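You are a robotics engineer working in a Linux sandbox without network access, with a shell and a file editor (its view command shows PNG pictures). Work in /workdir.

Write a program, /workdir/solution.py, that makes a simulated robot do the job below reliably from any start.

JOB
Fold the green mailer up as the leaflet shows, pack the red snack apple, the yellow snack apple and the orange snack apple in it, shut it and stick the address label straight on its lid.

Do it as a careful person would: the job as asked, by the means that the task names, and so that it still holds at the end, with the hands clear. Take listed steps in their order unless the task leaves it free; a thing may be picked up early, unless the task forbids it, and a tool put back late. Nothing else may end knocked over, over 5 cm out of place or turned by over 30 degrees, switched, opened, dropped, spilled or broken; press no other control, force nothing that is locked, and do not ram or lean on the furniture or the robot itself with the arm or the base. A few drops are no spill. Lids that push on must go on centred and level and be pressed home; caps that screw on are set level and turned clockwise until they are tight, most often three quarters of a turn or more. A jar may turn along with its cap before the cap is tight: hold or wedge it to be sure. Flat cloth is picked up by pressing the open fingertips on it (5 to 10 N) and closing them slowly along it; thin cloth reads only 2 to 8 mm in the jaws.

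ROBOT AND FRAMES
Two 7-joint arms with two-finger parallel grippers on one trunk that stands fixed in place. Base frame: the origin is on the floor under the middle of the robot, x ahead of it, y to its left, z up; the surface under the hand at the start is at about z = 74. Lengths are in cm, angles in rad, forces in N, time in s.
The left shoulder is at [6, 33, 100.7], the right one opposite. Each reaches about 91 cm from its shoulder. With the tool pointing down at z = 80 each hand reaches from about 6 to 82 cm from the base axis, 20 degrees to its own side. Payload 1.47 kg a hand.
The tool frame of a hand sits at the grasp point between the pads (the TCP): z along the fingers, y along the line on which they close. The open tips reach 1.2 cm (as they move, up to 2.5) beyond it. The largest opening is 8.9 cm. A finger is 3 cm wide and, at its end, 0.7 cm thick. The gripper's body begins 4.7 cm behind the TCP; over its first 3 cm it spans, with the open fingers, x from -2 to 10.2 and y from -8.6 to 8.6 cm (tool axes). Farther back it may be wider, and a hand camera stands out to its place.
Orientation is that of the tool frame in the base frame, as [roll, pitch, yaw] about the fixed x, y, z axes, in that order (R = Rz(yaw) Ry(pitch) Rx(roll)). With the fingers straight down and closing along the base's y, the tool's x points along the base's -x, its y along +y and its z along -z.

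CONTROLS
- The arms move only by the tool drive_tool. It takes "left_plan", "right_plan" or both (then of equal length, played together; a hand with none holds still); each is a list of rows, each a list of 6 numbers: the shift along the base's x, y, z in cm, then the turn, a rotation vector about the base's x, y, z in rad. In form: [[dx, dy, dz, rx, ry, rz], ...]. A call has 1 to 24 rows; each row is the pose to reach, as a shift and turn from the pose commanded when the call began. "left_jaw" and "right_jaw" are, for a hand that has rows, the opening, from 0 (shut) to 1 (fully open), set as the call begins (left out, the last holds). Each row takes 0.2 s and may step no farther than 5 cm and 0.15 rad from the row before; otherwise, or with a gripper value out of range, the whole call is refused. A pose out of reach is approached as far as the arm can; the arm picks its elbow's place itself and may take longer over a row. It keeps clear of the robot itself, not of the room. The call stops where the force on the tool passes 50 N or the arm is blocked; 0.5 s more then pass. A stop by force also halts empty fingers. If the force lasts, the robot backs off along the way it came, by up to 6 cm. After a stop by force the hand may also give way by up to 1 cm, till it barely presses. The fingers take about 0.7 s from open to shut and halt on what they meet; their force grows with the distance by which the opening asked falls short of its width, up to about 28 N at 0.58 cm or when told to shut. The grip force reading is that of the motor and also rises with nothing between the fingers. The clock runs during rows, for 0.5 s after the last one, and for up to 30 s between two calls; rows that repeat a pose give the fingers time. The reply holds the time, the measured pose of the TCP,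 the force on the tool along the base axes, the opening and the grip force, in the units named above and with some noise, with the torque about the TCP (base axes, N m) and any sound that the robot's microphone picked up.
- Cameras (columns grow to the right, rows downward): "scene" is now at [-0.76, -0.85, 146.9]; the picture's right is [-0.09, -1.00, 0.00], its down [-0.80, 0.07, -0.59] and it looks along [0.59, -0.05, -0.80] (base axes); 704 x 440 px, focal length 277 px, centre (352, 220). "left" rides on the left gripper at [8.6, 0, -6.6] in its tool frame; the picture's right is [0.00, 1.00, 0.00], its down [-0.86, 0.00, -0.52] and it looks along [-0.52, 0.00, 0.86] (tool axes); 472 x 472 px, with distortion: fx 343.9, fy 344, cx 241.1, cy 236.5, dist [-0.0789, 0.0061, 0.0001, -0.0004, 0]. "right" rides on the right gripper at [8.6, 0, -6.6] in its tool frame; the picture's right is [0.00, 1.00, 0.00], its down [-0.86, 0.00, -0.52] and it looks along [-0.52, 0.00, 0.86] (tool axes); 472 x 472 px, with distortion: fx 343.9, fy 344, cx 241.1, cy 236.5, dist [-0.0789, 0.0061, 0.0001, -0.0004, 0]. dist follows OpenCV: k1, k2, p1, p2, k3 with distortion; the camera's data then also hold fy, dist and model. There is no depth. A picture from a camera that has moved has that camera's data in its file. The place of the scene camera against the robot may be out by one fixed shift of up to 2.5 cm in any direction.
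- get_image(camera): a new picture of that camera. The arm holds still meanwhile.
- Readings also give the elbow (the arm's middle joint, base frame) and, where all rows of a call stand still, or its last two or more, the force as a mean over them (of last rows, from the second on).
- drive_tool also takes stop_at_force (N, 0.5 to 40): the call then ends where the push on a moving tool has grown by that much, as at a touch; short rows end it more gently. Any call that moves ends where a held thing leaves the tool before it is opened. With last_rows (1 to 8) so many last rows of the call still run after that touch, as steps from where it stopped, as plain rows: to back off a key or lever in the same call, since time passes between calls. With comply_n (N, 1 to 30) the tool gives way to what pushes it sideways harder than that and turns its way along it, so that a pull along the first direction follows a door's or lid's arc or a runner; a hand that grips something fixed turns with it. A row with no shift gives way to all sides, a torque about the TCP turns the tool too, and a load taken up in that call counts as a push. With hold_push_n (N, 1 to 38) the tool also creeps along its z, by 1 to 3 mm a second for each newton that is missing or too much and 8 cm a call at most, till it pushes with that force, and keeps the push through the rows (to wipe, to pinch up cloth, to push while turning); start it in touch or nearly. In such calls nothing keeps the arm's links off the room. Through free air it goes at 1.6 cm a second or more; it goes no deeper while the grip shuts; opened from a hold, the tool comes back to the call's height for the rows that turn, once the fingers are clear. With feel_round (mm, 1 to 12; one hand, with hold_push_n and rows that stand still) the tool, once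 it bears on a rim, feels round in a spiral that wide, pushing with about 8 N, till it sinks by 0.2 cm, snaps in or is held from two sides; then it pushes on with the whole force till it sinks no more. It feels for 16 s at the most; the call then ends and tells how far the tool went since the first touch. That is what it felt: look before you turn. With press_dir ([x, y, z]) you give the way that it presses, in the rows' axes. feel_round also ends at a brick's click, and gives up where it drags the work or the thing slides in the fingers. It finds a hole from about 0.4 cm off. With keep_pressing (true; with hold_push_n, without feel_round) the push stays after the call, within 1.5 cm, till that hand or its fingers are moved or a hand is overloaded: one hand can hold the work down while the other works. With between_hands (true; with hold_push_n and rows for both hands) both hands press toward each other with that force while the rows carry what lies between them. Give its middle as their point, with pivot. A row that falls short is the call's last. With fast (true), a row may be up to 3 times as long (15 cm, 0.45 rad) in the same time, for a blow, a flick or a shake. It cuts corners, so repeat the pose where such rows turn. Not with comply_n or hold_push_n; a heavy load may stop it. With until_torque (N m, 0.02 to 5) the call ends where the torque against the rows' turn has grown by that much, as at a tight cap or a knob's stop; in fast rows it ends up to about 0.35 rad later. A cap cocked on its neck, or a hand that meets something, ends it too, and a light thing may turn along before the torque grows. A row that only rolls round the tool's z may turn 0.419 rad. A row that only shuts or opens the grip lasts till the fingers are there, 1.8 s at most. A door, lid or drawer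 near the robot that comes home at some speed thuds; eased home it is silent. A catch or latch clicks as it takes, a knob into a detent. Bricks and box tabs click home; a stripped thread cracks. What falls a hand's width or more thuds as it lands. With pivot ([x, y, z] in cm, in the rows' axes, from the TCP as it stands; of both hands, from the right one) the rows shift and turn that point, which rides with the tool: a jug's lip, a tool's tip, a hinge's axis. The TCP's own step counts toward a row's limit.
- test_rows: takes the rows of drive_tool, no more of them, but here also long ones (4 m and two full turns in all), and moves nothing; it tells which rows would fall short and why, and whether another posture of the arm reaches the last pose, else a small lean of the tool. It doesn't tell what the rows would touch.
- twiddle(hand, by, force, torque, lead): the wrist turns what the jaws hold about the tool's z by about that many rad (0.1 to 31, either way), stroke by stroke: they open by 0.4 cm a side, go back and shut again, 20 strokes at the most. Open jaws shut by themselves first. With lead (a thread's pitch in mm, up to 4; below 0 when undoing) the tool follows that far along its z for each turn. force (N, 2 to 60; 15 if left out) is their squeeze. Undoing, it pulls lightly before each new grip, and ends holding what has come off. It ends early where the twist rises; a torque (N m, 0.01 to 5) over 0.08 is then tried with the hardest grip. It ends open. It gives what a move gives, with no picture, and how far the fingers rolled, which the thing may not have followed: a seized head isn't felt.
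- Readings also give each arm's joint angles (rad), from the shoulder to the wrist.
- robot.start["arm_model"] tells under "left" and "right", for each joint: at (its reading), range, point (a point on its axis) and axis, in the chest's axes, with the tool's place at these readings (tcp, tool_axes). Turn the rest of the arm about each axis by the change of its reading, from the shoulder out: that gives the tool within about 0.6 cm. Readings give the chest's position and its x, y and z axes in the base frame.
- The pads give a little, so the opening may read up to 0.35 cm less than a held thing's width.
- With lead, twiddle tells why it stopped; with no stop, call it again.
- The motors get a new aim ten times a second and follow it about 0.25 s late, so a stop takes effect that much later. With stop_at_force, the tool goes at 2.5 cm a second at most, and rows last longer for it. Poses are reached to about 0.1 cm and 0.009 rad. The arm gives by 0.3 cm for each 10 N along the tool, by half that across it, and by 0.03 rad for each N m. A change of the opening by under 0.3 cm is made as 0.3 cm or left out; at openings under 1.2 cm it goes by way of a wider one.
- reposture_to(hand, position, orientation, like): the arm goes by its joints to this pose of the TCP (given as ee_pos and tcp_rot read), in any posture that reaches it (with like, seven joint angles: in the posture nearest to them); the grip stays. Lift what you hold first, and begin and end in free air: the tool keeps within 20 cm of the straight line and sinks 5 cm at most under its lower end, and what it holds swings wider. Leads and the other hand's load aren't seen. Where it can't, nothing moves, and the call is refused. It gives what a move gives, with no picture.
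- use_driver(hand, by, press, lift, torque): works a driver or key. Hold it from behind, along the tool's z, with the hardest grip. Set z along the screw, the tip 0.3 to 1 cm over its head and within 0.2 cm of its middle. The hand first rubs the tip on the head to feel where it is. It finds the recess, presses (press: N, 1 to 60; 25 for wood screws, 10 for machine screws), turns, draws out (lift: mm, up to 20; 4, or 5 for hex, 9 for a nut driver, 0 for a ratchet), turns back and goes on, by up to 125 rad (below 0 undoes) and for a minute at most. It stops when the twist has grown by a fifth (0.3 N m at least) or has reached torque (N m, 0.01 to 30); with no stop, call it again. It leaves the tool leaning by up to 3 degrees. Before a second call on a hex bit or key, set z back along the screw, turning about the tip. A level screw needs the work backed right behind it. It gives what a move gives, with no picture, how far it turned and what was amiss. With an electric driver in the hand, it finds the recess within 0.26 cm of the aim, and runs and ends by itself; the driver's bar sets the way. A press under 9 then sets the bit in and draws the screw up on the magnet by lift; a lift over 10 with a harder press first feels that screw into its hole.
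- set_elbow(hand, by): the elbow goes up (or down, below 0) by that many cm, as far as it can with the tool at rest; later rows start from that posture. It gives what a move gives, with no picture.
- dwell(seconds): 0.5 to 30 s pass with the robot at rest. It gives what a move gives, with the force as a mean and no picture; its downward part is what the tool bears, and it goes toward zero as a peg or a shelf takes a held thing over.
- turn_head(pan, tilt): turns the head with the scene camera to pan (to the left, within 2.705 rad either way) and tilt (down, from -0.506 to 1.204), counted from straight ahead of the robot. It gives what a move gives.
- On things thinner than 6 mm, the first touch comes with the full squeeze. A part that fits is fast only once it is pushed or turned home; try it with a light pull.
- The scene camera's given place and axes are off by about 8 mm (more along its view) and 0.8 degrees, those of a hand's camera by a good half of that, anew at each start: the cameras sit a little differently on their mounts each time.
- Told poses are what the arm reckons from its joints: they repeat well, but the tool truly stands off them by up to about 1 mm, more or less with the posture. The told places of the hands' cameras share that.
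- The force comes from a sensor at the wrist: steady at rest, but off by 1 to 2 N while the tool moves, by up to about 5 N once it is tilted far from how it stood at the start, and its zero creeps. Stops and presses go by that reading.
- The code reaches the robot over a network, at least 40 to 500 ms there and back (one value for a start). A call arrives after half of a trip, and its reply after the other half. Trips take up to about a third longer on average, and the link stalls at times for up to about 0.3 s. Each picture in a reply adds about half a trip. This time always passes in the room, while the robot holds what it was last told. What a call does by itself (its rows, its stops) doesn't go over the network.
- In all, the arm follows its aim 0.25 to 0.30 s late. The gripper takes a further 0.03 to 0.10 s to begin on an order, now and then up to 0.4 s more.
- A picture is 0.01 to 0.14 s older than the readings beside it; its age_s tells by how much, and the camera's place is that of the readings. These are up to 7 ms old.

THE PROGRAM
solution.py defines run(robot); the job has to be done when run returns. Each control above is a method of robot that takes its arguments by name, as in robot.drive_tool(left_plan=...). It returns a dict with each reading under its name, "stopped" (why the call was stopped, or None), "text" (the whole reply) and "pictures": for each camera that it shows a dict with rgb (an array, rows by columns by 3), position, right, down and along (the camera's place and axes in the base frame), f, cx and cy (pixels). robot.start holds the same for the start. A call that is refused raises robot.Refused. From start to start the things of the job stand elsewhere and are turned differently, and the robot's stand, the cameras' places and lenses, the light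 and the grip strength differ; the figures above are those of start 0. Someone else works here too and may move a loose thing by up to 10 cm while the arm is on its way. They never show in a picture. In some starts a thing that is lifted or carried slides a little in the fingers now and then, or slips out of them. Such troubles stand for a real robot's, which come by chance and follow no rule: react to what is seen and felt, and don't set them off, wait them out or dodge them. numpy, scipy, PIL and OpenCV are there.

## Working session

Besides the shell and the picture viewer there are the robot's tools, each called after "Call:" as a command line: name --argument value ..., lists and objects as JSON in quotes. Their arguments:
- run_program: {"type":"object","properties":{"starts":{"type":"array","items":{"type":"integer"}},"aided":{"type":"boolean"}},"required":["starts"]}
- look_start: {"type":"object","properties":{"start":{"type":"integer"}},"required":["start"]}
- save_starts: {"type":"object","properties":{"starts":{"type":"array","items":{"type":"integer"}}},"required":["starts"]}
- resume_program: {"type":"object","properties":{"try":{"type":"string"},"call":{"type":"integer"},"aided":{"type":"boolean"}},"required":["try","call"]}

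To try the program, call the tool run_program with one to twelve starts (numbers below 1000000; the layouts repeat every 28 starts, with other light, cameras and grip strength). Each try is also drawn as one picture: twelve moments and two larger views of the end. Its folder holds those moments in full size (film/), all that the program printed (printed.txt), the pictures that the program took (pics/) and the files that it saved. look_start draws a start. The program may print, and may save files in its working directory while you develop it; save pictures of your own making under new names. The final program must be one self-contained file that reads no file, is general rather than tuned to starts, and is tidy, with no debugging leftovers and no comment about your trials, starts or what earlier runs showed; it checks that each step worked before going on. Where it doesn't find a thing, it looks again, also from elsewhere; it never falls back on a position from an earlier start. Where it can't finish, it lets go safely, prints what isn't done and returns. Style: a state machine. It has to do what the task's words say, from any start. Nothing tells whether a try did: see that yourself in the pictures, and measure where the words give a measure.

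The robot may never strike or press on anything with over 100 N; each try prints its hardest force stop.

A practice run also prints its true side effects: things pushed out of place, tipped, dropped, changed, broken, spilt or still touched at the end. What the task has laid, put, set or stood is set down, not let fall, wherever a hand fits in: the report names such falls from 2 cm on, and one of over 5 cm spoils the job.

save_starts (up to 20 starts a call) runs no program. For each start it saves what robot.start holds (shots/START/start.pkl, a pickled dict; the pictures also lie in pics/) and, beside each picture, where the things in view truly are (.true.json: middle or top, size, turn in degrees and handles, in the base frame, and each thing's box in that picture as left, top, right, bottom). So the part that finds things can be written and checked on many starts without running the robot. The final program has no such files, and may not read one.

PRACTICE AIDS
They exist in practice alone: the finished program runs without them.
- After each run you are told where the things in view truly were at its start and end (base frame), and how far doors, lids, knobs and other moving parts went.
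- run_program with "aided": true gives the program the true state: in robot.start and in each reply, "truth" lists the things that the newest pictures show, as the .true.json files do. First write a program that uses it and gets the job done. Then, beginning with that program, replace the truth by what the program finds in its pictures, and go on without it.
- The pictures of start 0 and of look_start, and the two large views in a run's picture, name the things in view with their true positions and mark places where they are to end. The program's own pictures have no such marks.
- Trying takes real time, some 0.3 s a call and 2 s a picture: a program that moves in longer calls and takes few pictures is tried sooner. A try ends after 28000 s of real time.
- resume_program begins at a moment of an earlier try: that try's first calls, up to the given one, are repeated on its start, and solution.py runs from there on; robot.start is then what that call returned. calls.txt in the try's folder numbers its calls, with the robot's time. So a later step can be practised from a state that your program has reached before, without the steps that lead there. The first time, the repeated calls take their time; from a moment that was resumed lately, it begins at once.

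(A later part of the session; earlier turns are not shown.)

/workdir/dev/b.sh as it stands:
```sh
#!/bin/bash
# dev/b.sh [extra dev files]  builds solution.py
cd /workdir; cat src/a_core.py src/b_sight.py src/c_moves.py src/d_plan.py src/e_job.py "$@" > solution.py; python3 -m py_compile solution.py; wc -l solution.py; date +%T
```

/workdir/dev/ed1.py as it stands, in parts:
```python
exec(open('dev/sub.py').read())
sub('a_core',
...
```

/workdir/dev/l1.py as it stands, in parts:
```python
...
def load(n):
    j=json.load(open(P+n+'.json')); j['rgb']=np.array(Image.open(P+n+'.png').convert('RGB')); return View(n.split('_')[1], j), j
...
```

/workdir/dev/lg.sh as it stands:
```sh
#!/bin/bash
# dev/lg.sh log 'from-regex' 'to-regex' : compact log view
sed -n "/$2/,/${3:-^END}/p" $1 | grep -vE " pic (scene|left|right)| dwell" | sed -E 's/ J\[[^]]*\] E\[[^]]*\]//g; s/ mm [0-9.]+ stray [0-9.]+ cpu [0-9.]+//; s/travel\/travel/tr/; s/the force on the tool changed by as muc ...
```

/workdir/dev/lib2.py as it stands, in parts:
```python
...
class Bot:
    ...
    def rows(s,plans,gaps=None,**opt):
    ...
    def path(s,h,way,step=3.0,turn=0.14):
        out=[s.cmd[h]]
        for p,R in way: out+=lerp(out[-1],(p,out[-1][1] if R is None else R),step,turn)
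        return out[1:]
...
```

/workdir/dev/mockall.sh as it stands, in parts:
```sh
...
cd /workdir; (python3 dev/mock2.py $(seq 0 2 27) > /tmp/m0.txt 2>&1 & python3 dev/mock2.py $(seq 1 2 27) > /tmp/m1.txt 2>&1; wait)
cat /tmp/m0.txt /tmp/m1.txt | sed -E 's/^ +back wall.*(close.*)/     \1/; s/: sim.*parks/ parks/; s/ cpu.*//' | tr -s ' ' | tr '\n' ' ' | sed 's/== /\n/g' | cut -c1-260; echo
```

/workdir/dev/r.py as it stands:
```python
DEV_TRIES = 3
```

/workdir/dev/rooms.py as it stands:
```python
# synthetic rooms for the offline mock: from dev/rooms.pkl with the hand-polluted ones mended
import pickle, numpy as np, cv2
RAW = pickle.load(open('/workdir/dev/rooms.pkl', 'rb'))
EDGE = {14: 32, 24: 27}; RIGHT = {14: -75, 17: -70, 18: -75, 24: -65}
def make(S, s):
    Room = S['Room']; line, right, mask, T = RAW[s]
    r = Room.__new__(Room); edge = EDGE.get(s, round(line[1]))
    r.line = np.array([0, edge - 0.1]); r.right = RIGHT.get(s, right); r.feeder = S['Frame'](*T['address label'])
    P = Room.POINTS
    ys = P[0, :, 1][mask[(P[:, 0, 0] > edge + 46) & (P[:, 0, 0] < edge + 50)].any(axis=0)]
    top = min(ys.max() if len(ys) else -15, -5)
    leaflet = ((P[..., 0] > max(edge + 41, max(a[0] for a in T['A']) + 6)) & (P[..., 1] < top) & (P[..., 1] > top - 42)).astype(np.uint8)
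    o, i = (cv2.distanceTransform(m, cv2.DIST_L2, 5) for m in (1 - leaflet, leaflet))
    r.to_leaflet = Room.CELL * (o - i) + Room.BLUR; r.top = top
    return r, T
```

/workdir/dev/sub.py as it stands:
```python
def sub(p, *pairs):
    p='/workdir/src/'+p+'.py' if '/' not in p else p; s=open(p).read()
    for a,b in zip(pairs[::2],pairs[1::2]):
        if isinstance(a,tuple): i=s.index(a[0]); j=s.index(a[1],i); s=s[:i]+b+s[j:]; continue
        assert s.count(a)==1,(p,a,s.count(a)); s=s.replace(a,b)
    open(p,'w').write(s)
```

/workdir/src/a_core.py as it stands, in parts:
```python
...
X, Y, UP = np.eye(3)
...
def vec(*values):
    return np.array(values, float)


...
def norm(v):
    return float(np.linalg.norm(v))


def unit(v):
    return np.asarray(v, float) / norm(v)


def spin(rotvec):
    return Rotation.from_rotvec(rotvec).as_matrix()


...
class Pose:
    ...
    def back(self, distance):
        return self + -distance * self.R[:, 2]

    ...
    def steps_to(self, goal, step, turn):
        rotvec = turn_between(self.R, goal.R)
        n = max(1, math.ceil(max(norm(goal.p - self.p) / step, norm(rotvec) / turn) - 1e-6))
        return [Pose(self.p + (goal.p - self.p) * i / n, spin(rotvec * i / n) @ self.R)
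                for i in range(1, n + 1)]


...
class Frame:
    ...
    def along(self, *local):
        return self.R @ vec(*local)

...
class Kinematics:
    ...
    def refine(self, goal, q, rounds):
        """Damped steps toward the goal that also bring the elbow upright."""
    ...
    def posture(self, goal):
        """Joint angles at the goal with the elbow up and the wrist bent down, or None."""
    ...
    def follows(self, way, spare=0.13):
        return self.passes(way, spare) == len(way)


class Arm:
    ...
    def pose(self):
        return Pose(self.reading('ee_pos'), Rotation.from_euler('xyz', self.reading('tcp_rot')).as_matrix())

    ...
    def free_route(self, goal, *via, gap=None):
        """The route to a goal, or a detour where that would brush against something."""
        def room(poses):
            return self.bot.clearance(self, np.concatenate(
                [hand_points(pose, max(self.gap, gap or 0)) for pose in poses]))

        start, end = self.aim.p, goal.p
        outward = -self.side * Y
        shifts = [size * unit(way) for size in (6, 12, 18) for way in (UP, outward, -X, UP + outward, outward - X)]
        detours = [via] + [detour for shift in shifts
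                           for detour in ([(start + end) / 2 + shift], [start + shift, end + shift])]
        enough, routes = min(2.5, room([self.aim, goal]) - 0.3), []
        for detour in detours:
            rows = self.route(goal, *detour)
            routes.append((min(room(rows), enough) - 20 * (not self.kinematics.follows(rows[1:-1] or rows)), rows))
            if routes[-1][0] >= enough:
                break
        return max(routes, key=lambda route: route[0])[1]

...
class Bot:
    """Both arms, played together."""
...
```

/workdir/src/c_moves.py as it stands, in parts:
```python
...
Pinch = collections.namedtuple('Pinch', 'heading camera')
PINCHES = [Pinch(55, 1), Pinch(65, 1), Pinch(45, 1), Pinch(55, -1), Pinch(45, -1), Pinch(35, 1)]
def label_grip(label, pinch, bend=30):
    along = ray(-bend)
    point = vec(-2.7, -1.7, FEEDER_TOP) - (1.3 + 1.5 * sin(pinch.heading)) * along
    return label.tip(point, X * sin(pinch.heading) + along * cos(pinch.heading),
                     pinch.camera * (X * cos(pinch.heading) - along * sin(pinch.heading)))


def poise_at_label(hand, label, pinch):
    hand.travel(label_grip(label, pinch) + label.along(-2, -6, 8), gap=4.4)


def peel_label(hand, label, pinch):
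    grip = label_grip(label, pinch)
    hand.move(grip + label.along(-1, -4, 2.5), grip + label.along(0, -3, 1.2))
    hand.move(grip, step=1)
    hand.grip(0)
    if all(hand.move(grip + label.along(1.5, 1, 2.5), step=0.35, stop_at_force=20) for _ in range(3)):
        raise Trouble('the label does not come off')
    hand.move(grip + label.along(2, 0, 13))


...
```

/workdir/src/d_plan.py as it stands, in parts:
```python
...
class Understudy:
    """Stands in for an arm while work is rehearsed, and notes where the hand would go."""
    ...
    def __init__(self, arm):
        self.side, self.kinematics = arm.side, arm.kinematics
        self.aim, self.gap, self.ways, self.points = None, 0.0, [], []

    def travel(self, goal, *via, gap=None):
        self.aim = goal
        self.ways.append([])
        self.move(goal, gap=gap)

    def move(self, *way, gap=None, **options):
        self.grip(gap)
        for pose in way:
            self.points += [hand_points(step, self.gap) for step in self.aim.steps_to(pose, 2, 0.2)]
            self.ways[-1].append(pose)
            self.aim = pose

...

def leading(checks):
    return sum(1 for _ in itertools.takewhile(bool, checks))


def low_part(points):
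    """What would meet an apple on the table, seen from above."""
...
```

```bash
cd /workdir; cat > /tmp/t16.py <<'EOF'
import sys, pickle; sys.path.insert(0,'dev')
import rooms, numpy as np
np.set_printoptions(precision=2, suppress=True, linewidth=170)
SRC = ''.join(open(f'src/{n}.py').read() for n in ('a_core', 'b_sight', 'c_moves', 'd_plan', 'e_job'))
S = {}; exec(compile(SRC, 'sol', 'exec'), S); globals().update(S)
for s in (14,16,18,20,24):
    room, T = rooms.make(S, s); st = pickle.load(open(f'shots/{s}/start.pkl', 'rb'))
    class R: start = st
    bot = Bot(R, None); f = room.feeder
    for pinch in (Pinch(55,1),Pinch(65,1),Pinch(65,-1)):
        K = bot.left.kinematics; g = label_grip(f, pinch); out=[]
        for off in ((-2,-6,8),(-6,-3,8),(-1,-4,2.5),(-3,-3,2.5),(0,-3,1.2),(0,0,0),(1.5,1,2.5),(2,0,13),(-2,2,13)):
            q = K.posture(g + f.along(*off))
            out.append('      none     ' if q is None else f'{q[3]:.2f} {q[5]:.2f} {q[6]:5.2f}')
        print(s, pinch.heading, pinch.camera, ' | '.join(out))
EOF
python3 /tmp/t16.py; W=170 dev/lg.sh runs/050_start14/log.txt '== peel' '== smooth' | head -60
```

```text
14 55 1       none      | 2.97 1.27  2.59 | 3.02 1.19  2.31 | 2.97 1.22  2.32 | 2.97 1.20  2.25 | 2.86 1.22  2.22 | 2.87 1.15  2.32 | 2.94 0.92  2.78 | 2.86 1.10  2.77
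14 65 1 2.98 1.39  2.53 | 2.82 1.45  2.51 | 2.88 1.36  2.29 | 2.82 1.38  2.30 | 2.84 1.36  2.25 | 2.73 1.35  2.24 | 2.75 1.32  2.33 | 2.84 1.25  2.72 | 2.74 1.35  2.70
14 65 -1 2.98 1.39 -0.61 | 2.82 1.45 -0.63 | 2.88 1.36 -0.85 | 2.82 1.38 -0.84 | 2.84 1.35 -0.89 | 2.73 1.35 -0.90 | 2.75 1.32 -0.81 | 2.84 1.25 -0.42 | 2.74 1.35 -0.44
16 55 1       none      | 3.09 1.31  2.63 |       none      | 3.09 1.20  2.33 | 3.08 0.32  2.16 | 2.98 1.23  2.19 | 2.99 1.13  2.29 | 3.08 0.73  2.87 | 2.99 1.09  2.83
16 65 1 3.10 1.43  2.57 | 2.93 1.48  2.51 | 2.99 1.37  2.27 | 2.93 1.39  2.27 | 2.95 1.36  2.21 | 2.84 1.36  2.19 | 2.86 1.33  2.29 | 2.97 1.24  2.76 | 2.86 1.37  2.72
16 65 -1 3.10 1.43 -0.58 | 2.93 1.48 -0.64 | 2.99 1.37 -0.88 | 2.93 1.39 -0.87 | 2.95 1.36 -0.93 | 2.84 1.36 -0.95 | 2.86 1.33 -0.85 | 2.97 1.24 -0.38 | 2.86 1.38 -0.42
18 55 1 3.04 1.32  2.60 | 2.87 1.38  2.55 | 2.95 1.27  2.33 | 2.89 1.29  2.33 | 2.92 1.26  2.27 | 2.82 1.26  2.24 | 2.83 1.22  2.34 | 2.91 1.13  2.79 | 2.80 1.25  2.75
18 65 1 2.88 1.49  2.50 | 2.72 1.52  2.50 | 2.80 1.41  2.31 | 2.74 1.43  2.32 | 2.77 1.39  2.27 | 2.67 1.39  2.27 | 2.70 1.37  2.35 | 2.79 1.39  2.71 | 2.67 1.46  2.69
18 65 -1 2.88 1.49 -0.64 | 2.72 1.52 -0.64 | 2.80 1.41 -0.83 | 2.74 1.43 -0.82 | 2.77 1.39 -0.87 | 2.67 1.39 -0.88 | 2.70 1.37 -0.79 | 2.79 1.39 -0.44 | 2.67 1.46 -0.45
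20 55 1 2.86 1.64  2.44 | 2.70 1.62  2.45 | 2.85 1.46  2.28 | 2.78 1.47  2.29 | 2.86 1.41  2.25 | 2.79 1.38  2.23 | 2.84 1.39  2.32 | 2.89 1.59  2.71 | 2.74 1.60  2.66
20 65 1 2.72 1.70  2.39 | 2.56 1.71  2.42 | 2.70 1.55  2.28 | 2.63 1.56  2.29 | 2.71 1.51  2.25 | 2.64 1.48  2.24 | 2.68 1.50  2.31 | 2.75 1.70  2.61 | 2.60 1.72  2.60
20 65 -1 2.72 1.70 -0.75 | 2.56 1.71 -0.72 | 2.70 1.55 -0.87 | 2.63 1.56 -0.85 | 2.71 1.51 -0.90 | 2.64 1.48 -0.90 | 2.68 1.50 -0.83 | 2.75 1.70 -0.53 | 2.60 1.72 -0.54
24 55 1 3.09 1.44  2.61 | 2.91 1.45  2.54 | 3.02 1.31  2.32 | 2.95 1.33  2.32 | 2.99 1.29  2.26 | 2.89 1.28  2.22 | 2.92 1.25  2.33 | 3.01 1.20  2.85 | 2.88 1.33  2.77
24 65 1 2.93 1.55  2.48 | 2.76 1.57  2.48 | 2.86 1.44  2.28 | 2.79 1.45  2.30 | 2.84 1.41  2.24 | 2.74 1.40  2.23 | 2.77 1.39  2.32 | 2.87 1.45  2.71 | 2.74 1.52  2.68
24 65 -1 2.93 1.55 -0.66 | 2.76 1.57 -0.67 | 2.86 1.43 -0.86 | 2.79 1.45 -0.85 | 2.84 1.41 -0.90 | 2.74 1.40 -0.91 | 2.77 1.39 -0.82 | 2.87 1.45 -0.43 | 2.74 1.52 -0.46
== peel call 451 t=809 apples []
 452 814s stand_aside/tr L [-41.04 -16.26 38.47] F[1 1 0] g0.0
 453 817s stand_aside/tr R [33.42 -1.71 38.49] F[-1 0 0] g0.0
 455 822s peel/tr L [-24.18 -5.32 23.2 ] F[0 0 0] g8.87
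LABEL 456 74 {'x': 48.29, 'y': 23.79, 'yaw': -76.63} truth (48.4, 23.8, 81.5, -77.0, 0) (45.3, -5.4, 74.1, -102.0, 0)
 457 829s poise_at_label/tr L [-26.27 -10.8 18.82] F[3 1 -1] g4.44
 458 834s poise_at_label/tr L [-29.47 -13.68 16.86] F[3 1 0] g4.44
LABEL 460 71 {'x': 48.46, 'y': 23.47, 'yaw': -77.01} truth (48.4, 23.8, 81.5, -77.0, 0) (45.3, -5.4, 74.1, -102.0, 0)
 461 836s peel/peel_label L [-28.87 -10.13 10.09] F[3 0 0] g4.44
 462 838s peel/peel_label L [-30.12 -7.39 8.85] F[2 1 0] g4.44
 463 839s peel/peel_label/grip L [-30.05 -7.29 8.91] F[2 2 2] g0.03
 464 842s peel/peel_label L [-29.11 -5.86 11.3 ] F[3 1 0] g0.03
 465 843s peel/peel_label L [-28.21 -6.59 21.8 ] F[3 1 0] g0.03
== stick call 465 t=843 apples []
 466 846s lookout/tr R [17.93 -2.92 16.95] F[-1 0 0] g0.0
SEE 468 (45.13,-5.43,-101.0) err [-0.06 0.16 0.1 ] -1.0 tilt 0 | front=91/89 back=90/91 lid=91/91 tuck=88/88 Router=90/90 Rtop=85/88 Rinner=95/91 RfrontE=92 RbackE=95 Rwi
 469 850s hover_label/tr L [-1.31 -4.68 21.09] F[3 1 0] g0.03
 470 852s stick/hover_label L [-1.22 -4.69 15.11] F[4 1 0] g0.03
 473 855s hanging_label/tr R [3.22 6.27 26.65] F[-1 0 0] g0.0
 476 859s hanging_label/tr R [8.03 0.25 26.76] F[-1 0 0] g0.0
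LABEL 477 79 {'x': -0.1, 'y': 0.01, 'yaw': 0.35, 'droop': -21.15, 'sag': -10.03, 'curl': -2.94} truth (44.2, -6.4, 87.1, -102.0, 33) (45.3, -5.4, 74.1, -102.0, 0)
SEE 479 (45.20,-5.41,-100.7) err [-0.03 0.09 0.1 ] -1.3 tilt 0 | front=91/89 back=90/91 lid=91/91 tuck=88/88 Router=90/90 Rtop=85/88 Rinner=95/91 RfrontE=92 RbackE=95 Rwi
 480 862s stick/lay_label L [-0.12 -3.24 13.29] F[4 1 0] g0.03
 481 867s stick/lay_label L [-0.18 -3.7 10.09] F[8 0 29] g0.03
 482 868s lay_label/tr l [-0.19 -3.7 10.05] F[9 0 28] g0.03 R [5.15 3.31 12.2 ] F[-1 0 0] g0.0
 483 870s stick/lay_label/dab l [-0.35 -3.31 9.8 ] F[9 7 23] g0.03 R [4.9 3.8 8.92] F[0 1 15] g0.0
 484 871s stick/lay_label/dab l [-0.34 -3.19 10.16] F[3 1 4] g0.03 R [4.99 3.8 8.31] F[0 1 0] g0.0 STOP stopped in row 3 (right hand): 
 485 872s stick/lay_label/dab l [-0.34 -3.17 10.16] F[3 1 4] g0.03 R [5.02 3.78 9.23] F[0 0 0] g0.0
 486 873s stick/lay_label/dab R [2.3 3.58 8.18] F[5 1 5] g0.0
 487 874s stick/lay_label/dab R [2.12 3.54 8.16] F[1 1 1] g0.0 STOP stopped in row 3 (right hand): 
 488 875s stick/lay_label/dab R [2.14 3.34 8.98] F[-1 0 0] g0.0
 489 876s stick/lay_label/dab R [5.08 0.2 7.87] F[-1 1 0] g0.0
 490 878s stick/lay_label/dab R [5.12 0.22 7.15] F[0 0 0] g0.0 STOP stopped in row 5 (right hand): 
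 491 879s stick/lay_label/dab R [5.11 0.18 8.06] F[0 0 0] g0.0
 492 880s stick/lay_label R [3.77 1.25 8.42] F[0 0 0] g0.0
 493 881s stick/lay_label/press R [3.76 1.17 7.89] F[0 0 0] g0.0
 494 883s stick/lay_label/press R [3.73 1.3 7.4 ] F[0 0 2] g0.0
 495 884s lay_label/press/bear R [3.73 1.31 7.39] F[2 -2 6] g0.0
 496 884s stick/lay_label/grip L [-0.22 -2.83 10.46] F[7 4 8] g1.45 r [3.72 1.3 7.36] F[1 -1 5] g0.0
 497 886s stick/lay_label L [-2.5 -5.53 11.2 ] F[3 1 0] g1.59 r [3.57 1.32 7.35] F[-2 0 5] g0.0
 498 888s stick/lay_label L [-12.5 -8.47 23.27] F[3 1 -1] g1.59 r [3.58 1.31 7.35] F[-1 0 5] g0.0
 499 890s stick/lay_label R [9.71 1.2 16.12] F[0 0 0] g0.0
== smooth call 499 t=890 apples []
```

```bash
cd /workdir; python3 - <<'EOF'
exec(open('dev/sub.py').read())
sub('c_moves', "label.along(-2, -6, 8), gap=4.4)", "label.along(-5, -4, 8), gap=4.4)",
 "hand.move(grip + label.along(-1, -4, 2.5), grip", "hand.move(grip + label.along(-2, -3.5, 2.5), grip",
 "hand.move(grip + label.along(2, 0, 13))", "hand.move(grip + label.along(1, 1, 7), grip + label.along(-1, 1, 13))")
EOF
cat > /tmp/t16.py <<'EOF'
import sys, pickle; sys.path.insert(0,'dev')
import rooms, numpy as np
np.set_printoptions(precision=2, suppress=True, linewidth=170)
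SRC = ''.join(open(f'src/{n}.py').read() for n in ('a_core', 'b_sight', 'c_moves', 'd_plan', 'e_job'))
S = {}; exec(compile(SRC, 'sol', 'exec'), S); globals().update(S)
for s in (1,5,8,9,26,14,16,18,20,24):
    room, T = rooms.make(S, s); st = pickle.load(open(f'shots/{s}/start.pkl', 'rb'))
    class R: start = st
    bot = Bot(R, None); f = room.feeder
    out=[]
    for pinch in PINCHES:
        hand = Understudy(bot.left)
        poise_at_label(hand, f, pinch); peel_label(hand, f, pinch)
        K = hand.kinematics; way = hand.ways[0]
        q = K.posture(way[0])
        if q is None: out.append('   none   '); continue
        m3, ms = 9, 9
        for a,b in zip(way[:1]+way, way):
            for p in a.steps_to(b, 6, .25):
                q,e = K.refine(p,q,4); m3=min(m3,q[3]); ms=min(ms, 3.08-q[3], q[5]-.02, *(3.05-np.abs(q[[4,6]])), -e if e>.01 else 9)
        out.append(f'{m3:.2f}/{ms:5.2f}')
    print(s, round(f.x), round(f.y), round(f.yaw), ' | '.join(out))
EOF
python3 /tmp/t16.py; grep -h PLAN runs/050_start{24,8,9}/log.txt | cut -c1-400; grep -h "peel_label\|poise_at_label" runs/050_start24/log.txt | cut -c1-250
```

```text
1 62 31 -116 1.49/ 0.17 | 1.22/ 0.11 | 1.73/ 0.21 | 1.50/ 1.41 | 1.73/ 1.19 | 1.93/ 0.25
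5 64 38 -124    none    |    none    | 1.08/ 0.12 |    none    | 1.08/ 1.62 | 1.41/ 0.19
8 68 39 -124    none    |    none    | 0.69/ 0.02 |    none    | 0.69/ 1.68 | 1.18/ 0.13
9 60 43 -122 0.57/ 0.06 |    none    | 1.12/ 0.18 | 0.58/ 1.89 | 1.12/ 1.62 | 1.43/ 0.24
26 67 30 -107 1.62/ 0.13 | 1.38/ 0.08 | 1.82/ 0.17 | 1.62/ 1.32 | 1.82/ 1.13 | 1.98/ 0.21
14 48 24 -77 2.86/ 0.06 | 2.73/ 0.21 |    none    | 2.86/ 0.06 |    none    |    none   
16 46 29 -68    none    | 2.84/ 0.10 |    none    |    none    |    none    |    none   
18 42 12 -102 2.82/ 0.15 | 2.68/ 0.31 | 2.94/ 0.01 | 2.82/ 0.15 | 2.94/ 0.01 |    none   
20 37 41 -70 2.74/ 0.22 | 2.60/ 0.37 | 2.89/ 0.07 | 2.74/ 0.22 | 2.89/ 0.07 | 3.04/-0.10
24 44 30 -75 2.89/ 0.09 | 2.74/ 0.24 | 3.03/-0.05 | 2.89/ 0.09 | 3.03/-0.05 |    none   
PLAN edge [ 0.   27.13] right -70.0 feeder [44.41 30.65 74.  ] -75.2443101325709 (44.1, 30.5, 81.5, -75.0, 0) [(33.9, -42.3, 76.5), (45.1, -45.6, 76.6), (59.6, -33.3, 76.6)] {'back wall': ('r', 35, 0, -90), 'front wall': ('l', 35, 0, -90), 'right ears': ('r', 42, -12, -90), 'left ears': ('l', 42, -14, -90), 'left flap': ('l', 42, -20, -90), 'left latch': ('l', 48, -10, -90), 'right flap': ('r', 48
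PLAN edge [ 0.   36.96] right -54.75 feeder [67.96 38.94 74.  ] -123.91646279152732 (67.6, 39.3, 81.5, -124.0, 0) [(42.3, -13.4, 76.6), (50.6, -23.7, 76.6), (69.3, -23.0, 76.6)] {'back wall': ('r', 45, 0, -90), 'front wall': ('l', 45, 0, -90), 'right ears': ('r', 48, 0, -90), 'left ears': ('l', 48, 0, -90), 'left flap': ('l', 48, 0, -90), 'left latch': ('l', 48, 0, -90), 'right flap': ('r', 48, 0,
PLAN edge [ 0.   41.76] right -59.75 feeder [60.21 42.95 74.  ] -122.04204658244899 (60.2, 43.2, 81.5, -122.0, 0) [(47.5, -33.2, 76.5), (63.2, -27.5, 76.6), (69.9, -16.4, 76.6)] {'back wall': ('r', 50, 4, -90), 'front wall': ('l', 50, 4, -90), 'right ears': ('r', 49, 0, -90), 'left ears': ('l', 49, 0, -90), 'left flap': ('l', 49, 0, -90), 'left latch': ('l', 49, 0, -90), 'right flap': ('r', 49, 0,
  487 836s poise_at_label/travel/travel L [-31.85 -19.1   19.07] F[0 0 0] g4.44 J[-0.7 -0.3  0.3  2.5  0.7  1.5  0.4] E[  4  29 130]
  488 841s poise_at_label/travel/travel L [-34.83 -22.31  16.87] F[0 0 0] g4.44 J[-1.2 -0.3  0.1  2.9  1.1  1.6  2.5] E[  5  31 130]
  491 842s peel/peel_label L [-34.35 -18.74  10.04] F[0 0 0] g4.44 J[-1.   0.1  0.2  2.8  1.3  1.4  2.2] E[ 11  40 129]
  492 844s peel/peel_label L [-35.63 -15.96   8.89] F[0 0 0] g4.44 J[-1.   0.2  0.2  2.7  1.4  1.3  2.2] E[ 13  42 128]
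  493 845s peel/peel_label/grip L [-35.54 -15.93   8.83] F[ 0 -1  0] g0.04 J[-1.   0.2  0.2  2.7  1.4  1.3  2.2] E[ 13  42 128]
  494 847s peel/peel_label L [-34.68 -14.39  11.36] F[0 0 0] g0.04 J[-1.   0.1  0.2  2.8  1.4  1.4  2.3] E[ 12  39 129]
  495 849s peel/peel_label L [-33.77 -15.1   21.82] F[0 0 0] g0.04 J[-1.  -0.4  0.2  2.9  1.4  1.6  2.7] E[  4  27 130]
```

```bash
cd /workdir; python3 - <<'EOF'
exec(open('dev/sub.py').read())
sub('c_moves', """def poise_at_label(hand, label, pinch):
    hand.travel(label_grip(label, pinch) + label.along(-5, -4, 8), gap=4.4)
""", '''def eased(hand, pose):
    """A pose in free air, shifted a little so that the arm is less stretched or less folded up."""
    away = (pose.back(28).p - hand.shoulder) * vec(1, 1, 0)
    return pose + unit(away) * np.interp(norm(away), (20, 60), (4, -3))


def poise_at_label(hand, label, pinch):
    hand.travel(eased(hand, label_grip(label, pinch) + label.along(-2, -6, 8)), gap=4.4)
''',
 "label.along(-2, -3.5, 2.5), grip", "label.along(-1.5, -3.5, 2.5), grip",
 "hand.move(grip + label.along(1, 1, 7), grip + label.along(-1, 1, 13))", "hand.move(grip + label.along(1.5, 0.5, 6), eased(hand, grip + label.along(2, 0, 13)))")
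sub('d_plan', "self.side, self.kinematics = arm.side, arm.kinematics", "self.side, self.shoulder, self.kinematics = arm.side, arm.shoulder, arm.kinematics")
EOF
python3 /tmp/t16.py
```

```text
1 62 31 -116 1.59/ 0.25 | 1.32/ 0.22 | 1.81/ 0.26 | 1.59/ 1.26 | 1.81/ 1.11 | 2.00/ 0.28
5 64 38 -124 0.94/ 0.18 | 0.44/-0.08 | 1.31/ 0.23 | 0.94/ 1.74 | 1.31/ 1.49 | 1.58/ 0.27
8 68 39 -124 -0.02/-0.83 |    none    | 1.06/ 0.17 | -0.02/-0.83 | 1.06/ 1.67 | 1.39/ 0.23
9 60 43 -122 1.01/ 0.24 | -0.02/-0.68 | 1.35/ 0.28 | 1.01/ 1.68 | 1.35/ 1.44 | 1.62/ 0.32
26 67 30 -107 1.65/ 0.20 | 1.41/ 0.18 | 1.86/ 0.22 | 1.65/ 1.18 | 1.86/ 1.03 | 2.02/ 0.24
14 48 24 -77 2.82/ 0.08 | 2.73/ 0.21 | 2.86/-0.03 | 2.82/ 0.08 | 2.86/-0.03 |    none   
16 46 29 -68 2.95/-0.05 | 2.84/ 0.11 |    none    | 2.95/-0.05 |    none    |    none   
18 42 12 -102 2.80/ 0.15 | 2.68/ 0.29 | 2.87/ 0.01 | 2.80/ 0.15 | 2.87/ 0.01 |    none   
20 37 41 -70 2.77/ 0.21 | 2.64/ 0.36 | 2.89/ 0.05 | 2.77/ 0.21 | 2.89/ 0.05 | 3.01/-0.14
24 44 30 -75 2.88/ 0.09 | 2.74/ 0.24 | 2.98/-0.05 | 2.88/ 0.09 | 2.98/-0.05 |    none   
```

```bash
cd /workdir; (python3 dev/mock2.py 16 14 20 > /tmp/m0.txt 2>&1 & python3 dev/mock2.py 18 24 8 > /tmp/m1.txt 2>&1; wait); cat /tmp/m0.txt /tmp/m1.txt | sed -E 's/^ +back wall.*(close.*)/     \1/; s/: sim.*parks/ parks/' | tr -s ' ' | tr '\n' ' ' | sed 's/== /\n/g' | cut -c1-300; echo; cat dev/log.py | head -120
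```

```text
16 parks 2 cpu 32s   close(48,8,-100)  stick/lay_label/dab: hands 3.86  stick/lay_label: hands 3.71 
14 parks 1 cpu 44s   close(45,-18,-100)  stick/lay_label/dab: hands 3.86  stick/lay_label: hands 3.71 
20 parks 3 cpu 56s   close(48,-8,-100)  stick/hover_label/travel/travel: l IK -0.12  stick/lay_label/dab: hands 3.69  stick/lay_label: hands 3.60 
18 parks 3 cpu 56s   close(48,-12,-100)  stick/lay_label/dab: hands 3.69  stick/lay_label: hands 3.60  stick/lay_label: l room 0.54 
24 parks 2 cpu 41s   close(48,8,-100)  stick/lay_label/dab: hands 3.86  stick/lay_label: hands 3.71 
8 parks 3 cpu 44s   close(48,-2,-100)  stick/lay_label/dab: hands 3.60  stick/lay_label: hands 3.44 



# ---- dev logger (not part of the final program)
import pickle, traceback, time, base64, zlib
np.set_printoptions(precision=2, suppress=True, linewidth=200)
SHORT = lambda n: n[13:].replace('right ', 'R').replace('left ', 'L').replace(' wall', '').replace('wall ', '').replace(' ear', 'E').replace('lid wing', 'wing').replace(' flap', '')
def KEY(k): return k if isinstance(k, str) else ('R' if k[1] > 0 else 'L') + k[0].replace(' ear', 'E')
LOG = open('log.txt', 'w', buffering=1)
def log(*a): print(*a, file=LOG)
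SNAP = None
class Dev:
    def __init__(s, robot):
        s.r = robot; s.start = dict(robot.start); s.Refused = robot.Refused; s.n = 0; s.job = None; s.truth = {}; s.t = 0; s.pics = []
        if SNAP: s.start['arm_model'] = SNAP['model']; s.n = SNAP['call']
    def __getattr__(s, name):
        f = getattr(s.r, name)
        def call(**kw):
            names = [x.name for x in traceback.extract_stack() if x.name not in ('<module>', 'run', 'play', 'move', '<lambda>', 'call', 'wrapped', 'together', 'traced', '<listcomp>', '_run_code', '_run_module_as_main', 'run_path', '_run_module_code', 'g', 'ask')]
            where = '/'.join(names[-3:])
            try: rep = f(**kw)
            except s.Refused as e: log('  REFUSED', where, str(e)[:200]); raise
            s.n += 1; s.t = rep.get('time', s.t)
            for t in rep.get('truth', []) if rep.get('pictures') else []:
                if 'now' in t: s.truth[SHORT(t['name'])] = t['now']
                if t['name'] == 'green mailer': s.truth['M'] = (*t['centre'], t['yaw'], t['tilt'])
                if t['name'] == 'snack apple': s.truth.setdefault('A', set()).add(tuple(t['centre']))
                if t['name'] == 'address label': s.truth['L'] = (*t['centre'], t['yaw'], t['tilt'])
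            if name == 'get_image':
                p = rep['pictures'][kw['camera']]; s.pics.append((s.n, kw['camera'], int(np.asarray(p['rgb']).astype(np.int64).sum())))
                heard = rep['text'].partition('heard:')[2].split('\n')[0]
                log(f'  {s.n} {s.t:.0f}s ' + (f'HEARD {heard}' if heard else f'pic {kw["camera"]} {where}')); return rep
            F = s.job.eyes.box if s.job and 'x' in s.job.eyes.state else Frame(0, 0, 0); out = []
            for h in ('left', 'right'):
                if h + '_plan' in kw or kw.get('hand') == h or np.linalg.norm(rep[h + '_wrist_force']) > 4:
                    P = Pose(rep[h + '_ee_pos'], Rotation.from_euler('xyz', rep[h + '_tcp_rot']).as_matrix()); g = rep[h + '_finger_gap']
                    out.append(f"{h[0].upper() if h + '_plan' in kw else h[0]} {F.local(P.back(-tip_reach(g)).p)} F{np.round(np.array(rep[h + '_wrist_force']) @ F.R).astype(int)} g{g}" + f" J{np.round(rep[h + '_joint angles'], 1)} E{np.round(rep[h + '_elbow']).astype(int)}")
            heard = rep['text'].partition('heard:')[2].split('\n')[0]
            log(f'  {s.n} {s.t:.0f}s {where if name == "drive_tool" else name}', *out, *(['STOP', rep['stopped'][:90]] if rep.get('stopped') else []), *(['HEARD', heard] if heard else []))
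            return rep
        return call
def instrument(job, dev):
    tracks = []
    def traced(name):
        f = getattr(job.eyes, name)
        def g(*a, **kw):
            before = dict(job.eyes.state); t0 = time.process_time()
            if name != 'calibrate': dev.truth = {}
            try: return f(*a, **kw)
            finally:
                st, T = job.eyes.state, dev.truth; M = T.get('M')
                hinges = ' '.join(f"{KEY(k)}={st[k]:.0f}" + (f"/{T[KEY(k)]:.0f}" if KEY(k) in T else '') for k in MAILER.panels if abs(st[k]) > 1.5 or abs(T.get(KEY(k), 0)) > 1.5)
                err = f"err {frame_of(st).local(M[:3]).round(2)} {signed(M[3] - st['yaw']):.1f} tilt {M[4]}" if M else ''
                mm = f'mm {job.eyes.mismatch(st):.3f} stray {job.eyes.stray(st):.3f}' if job.eyes.views else ''
                log(f"SEE {dev.n} ({st['x']:.2f},{st['y']:.2f},{st['yaw']:.1f}) {err} {mm} cpu {time.process_time() - t0:.1f} | {hinges}", *([sorted(T['A'])] if 'A' in T and job.packed else []))
                tracks.append(dict(call=dev.n, before=before, after=dict(st), truth=dict(T), args=list(a[1:]), pics=dev.pics[-len(job.eyes.views):] if name != 'calibrate' else list(dev.pics)))
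                pickle.dump(tracks, open('tracks.pkl', 'wb'))
        setattr(job.eyes, name, g)
    traced('track'); traced('calibrate')
    fit0 = LABEL.fit
    def label_fit(state, spreads, views, *a):
        out, n = fit0(state, spreads, views, *a)
        if len(views) > 1:
            log('LABEL', dev.n, n, {k: round(float(out[k]), 2) for k in spreads}, 'truth', dev.truth.get('L'), dev.truth.get('M'))
            labels.append(dict(call=dev.n, before={**state, 'root': vars(state.get('root', ORIGIN))}, after={k: out[k] for k in spreads}, spreads=spreads, args=a, pics=dev.pics[-len(views):])); pickle.dump(labels, open('labels.pkl', 'wb'))
        return out, n
    labels = []; LABEL.fit = label_fit
    def wrap(name, f):
        def wrapped():
            log(f'== {name} call {dev.n} t={dev.t:.0f} apples {[a.round(1).tolist() for a in job.apples]}')
            if job.plan:
                fr = lambda b: (b.x, b.y, b.yaw)
                snap = dict(state=name, call=dev.n, model=dev.start['arm_model'], eyes=dict(job.eyes.state), 
                            room={**{k: v for k, v in vars(job.room).items() if k not in ('feeder', 'to_leaflet')}}, leaflet=np.packbits(job.room.to_leaflet < Room.BLUR), feeder=fr(job.room.feeder),
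                            holder=job.holder and job.holder.name, hold_at=job.hold_at and (fr(job.hold_at[0]), *job.hold_at[1:]), apples=job.apples, packed=job.packed, labelled=job.labelled, pinch=job.pinch and tuple(job.pinch),
                            aims={a.name: (a.aim.p, a.aim.R) for a in job.bot.arms})
                open(f'snap_{dev.n:03d}_{name.replace(" ", "_")}.txt', 'w').write(base64.b64encode(zlib.compress(pickle.dumps(snap, 4))).decode())
            if name in STOP_AT: return 'done'
            try: nxt = f()
            except (Trouble, dev.Refused) as e: log('TROUBLE', name, e); raise
            if name == 'survey': log('PLAN edge', job.room.line, 'right', job.room.right, 'feeder', vars(job.room.feeder)['origin'], job.room.feeder.yaw, dev.truth.get('L'), sorted(dev.truth.get('A', [])), {k: (job.plan.hands[k].name[0], round(b.x), b.y, b.yaw) for k, b in job.plan.stations.items()})
            return nxt
        return wrapped
    job.states = {k: wrap(k, f) for k, f in job.states.items()}
STOP_AT = ()
DEV_TRIES = None
def run(robot):
    dev = Dev(robot); job = dev.job = Job(dev); instrument(job, dev)
    if DEV_TRIES: job.TRIES = DEV_TRIES
    if SNAP:
        S = SNAP; job.eyes.state = {**job.eyes.state, **S['eyes']}
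        r = job.room = Room.__new__(Room); vars(r).update(S['room']); r.feeder = Frame(*S['feeder']); sh = Room.POINTS.shape[:2]
        m = np.unpackbits(S['leaflet'])[:sh[0] * sh[1]].reshape(sh); r.to_leaflet = Room.CELL * (cv2.distanceTransform(1 - m, cv2.DIST_L2, 5) - cv2.distanceTransform(m, cv2.DIST_L2, 5)) + Room.BLUR
        job.plan = Plan(job.bot, r); job.holder = S['holder'] and getattr(job, S['holder']); job.hold_at = S['hold_at'] and (Frame(*S['hold_at'][0]), *S['hold_at'][1:])
        job.apples, job.packed, job.pinch = S['apples'], S['packed'], S['pinch'] and Pinch(*S['pinch'])
        job.labelled = S.get('labelled', False)
        for a in job.bot.arms: a.aim = Pose(*S['aims'][a.name]); a.jaw = a.gap if a.gap > 1.2 else 0
    try: job.run(*([SNAP['state']] if SNAP else []))
    except Exception: log(traceback.format_exc()); raise
    finally:
        for c in ('scene',): job.eyes.view(c)
        log('END', dev.n, dev.t)
```

```bash
cd /workdir; python3 - <<'EOF'
exec(open('dev/sub.py').read())
sub('a_core', """        shifts = [size * unit(way) for size in (6, 12, 18) for way in (UP, outward, -X, UP + outward, outward - X)]
""", """        shifts = [size * unit(way) for size in (6, 12, 18) for way in (UP, outward, -X, UP + outward, outward - X, X)]
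""",
"""            routes.append((min(room(rows), enough) - 20 * (not self.kinematics.follows(rows[1:-1] or rows)), rows))
""", """            strain = leading(not self.kinematics.follows(rows[1:-1] or rows, spare) for spare in (0.13, 0.02))
            routes.append((min(room(rows), enough) - 20 * strain, rows))
""",
"""def spin(rotvec):""", """def leading(checks):
    return sum(1 for _ in itertools.takewhile(bool, checks))


def spin(rotvec):""")
sub('d_plan', """def leading(checks):
    return sum(1 for _ in itertools.takewhile(bool, checks))


""", "")
EOF
(python3 dev/mock2.py 20 > /tmp/m0.txt 2>&1 & python3 dev/mock2.py 22 > /tmp/m1.txt 2>&1; wait); cat /tmp/m0.txt /tmp/m1.txt | sed -E 's/^ +back wall.*(close.*)/     \1/; s/: sim.*parks/ parks/' | tr -s ' ' | tr '\n' ' ' | sed 's/== /\n/g' | cut -c1-300; echo
```

```text
20 parks 3 cpu 60s   close(48,-8,-100)  stick/lay_label/dab: hands 3.69  stick/lay_label: hands 3.60 
22 parks 3 cpu 62s   close(48,-8,-100)  stick/lay_label/dab: hands 3.69  stick/lay_label: hands 3.60 
```

```bash
cd /workdir; cp -r src src_ctx11a; dev/b.sh dev/log.py dev/r.py; python3 -c "import ast;ast.parse(open('solution.py').read())"
```

```text
2399 solution.py
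17:42:14
```

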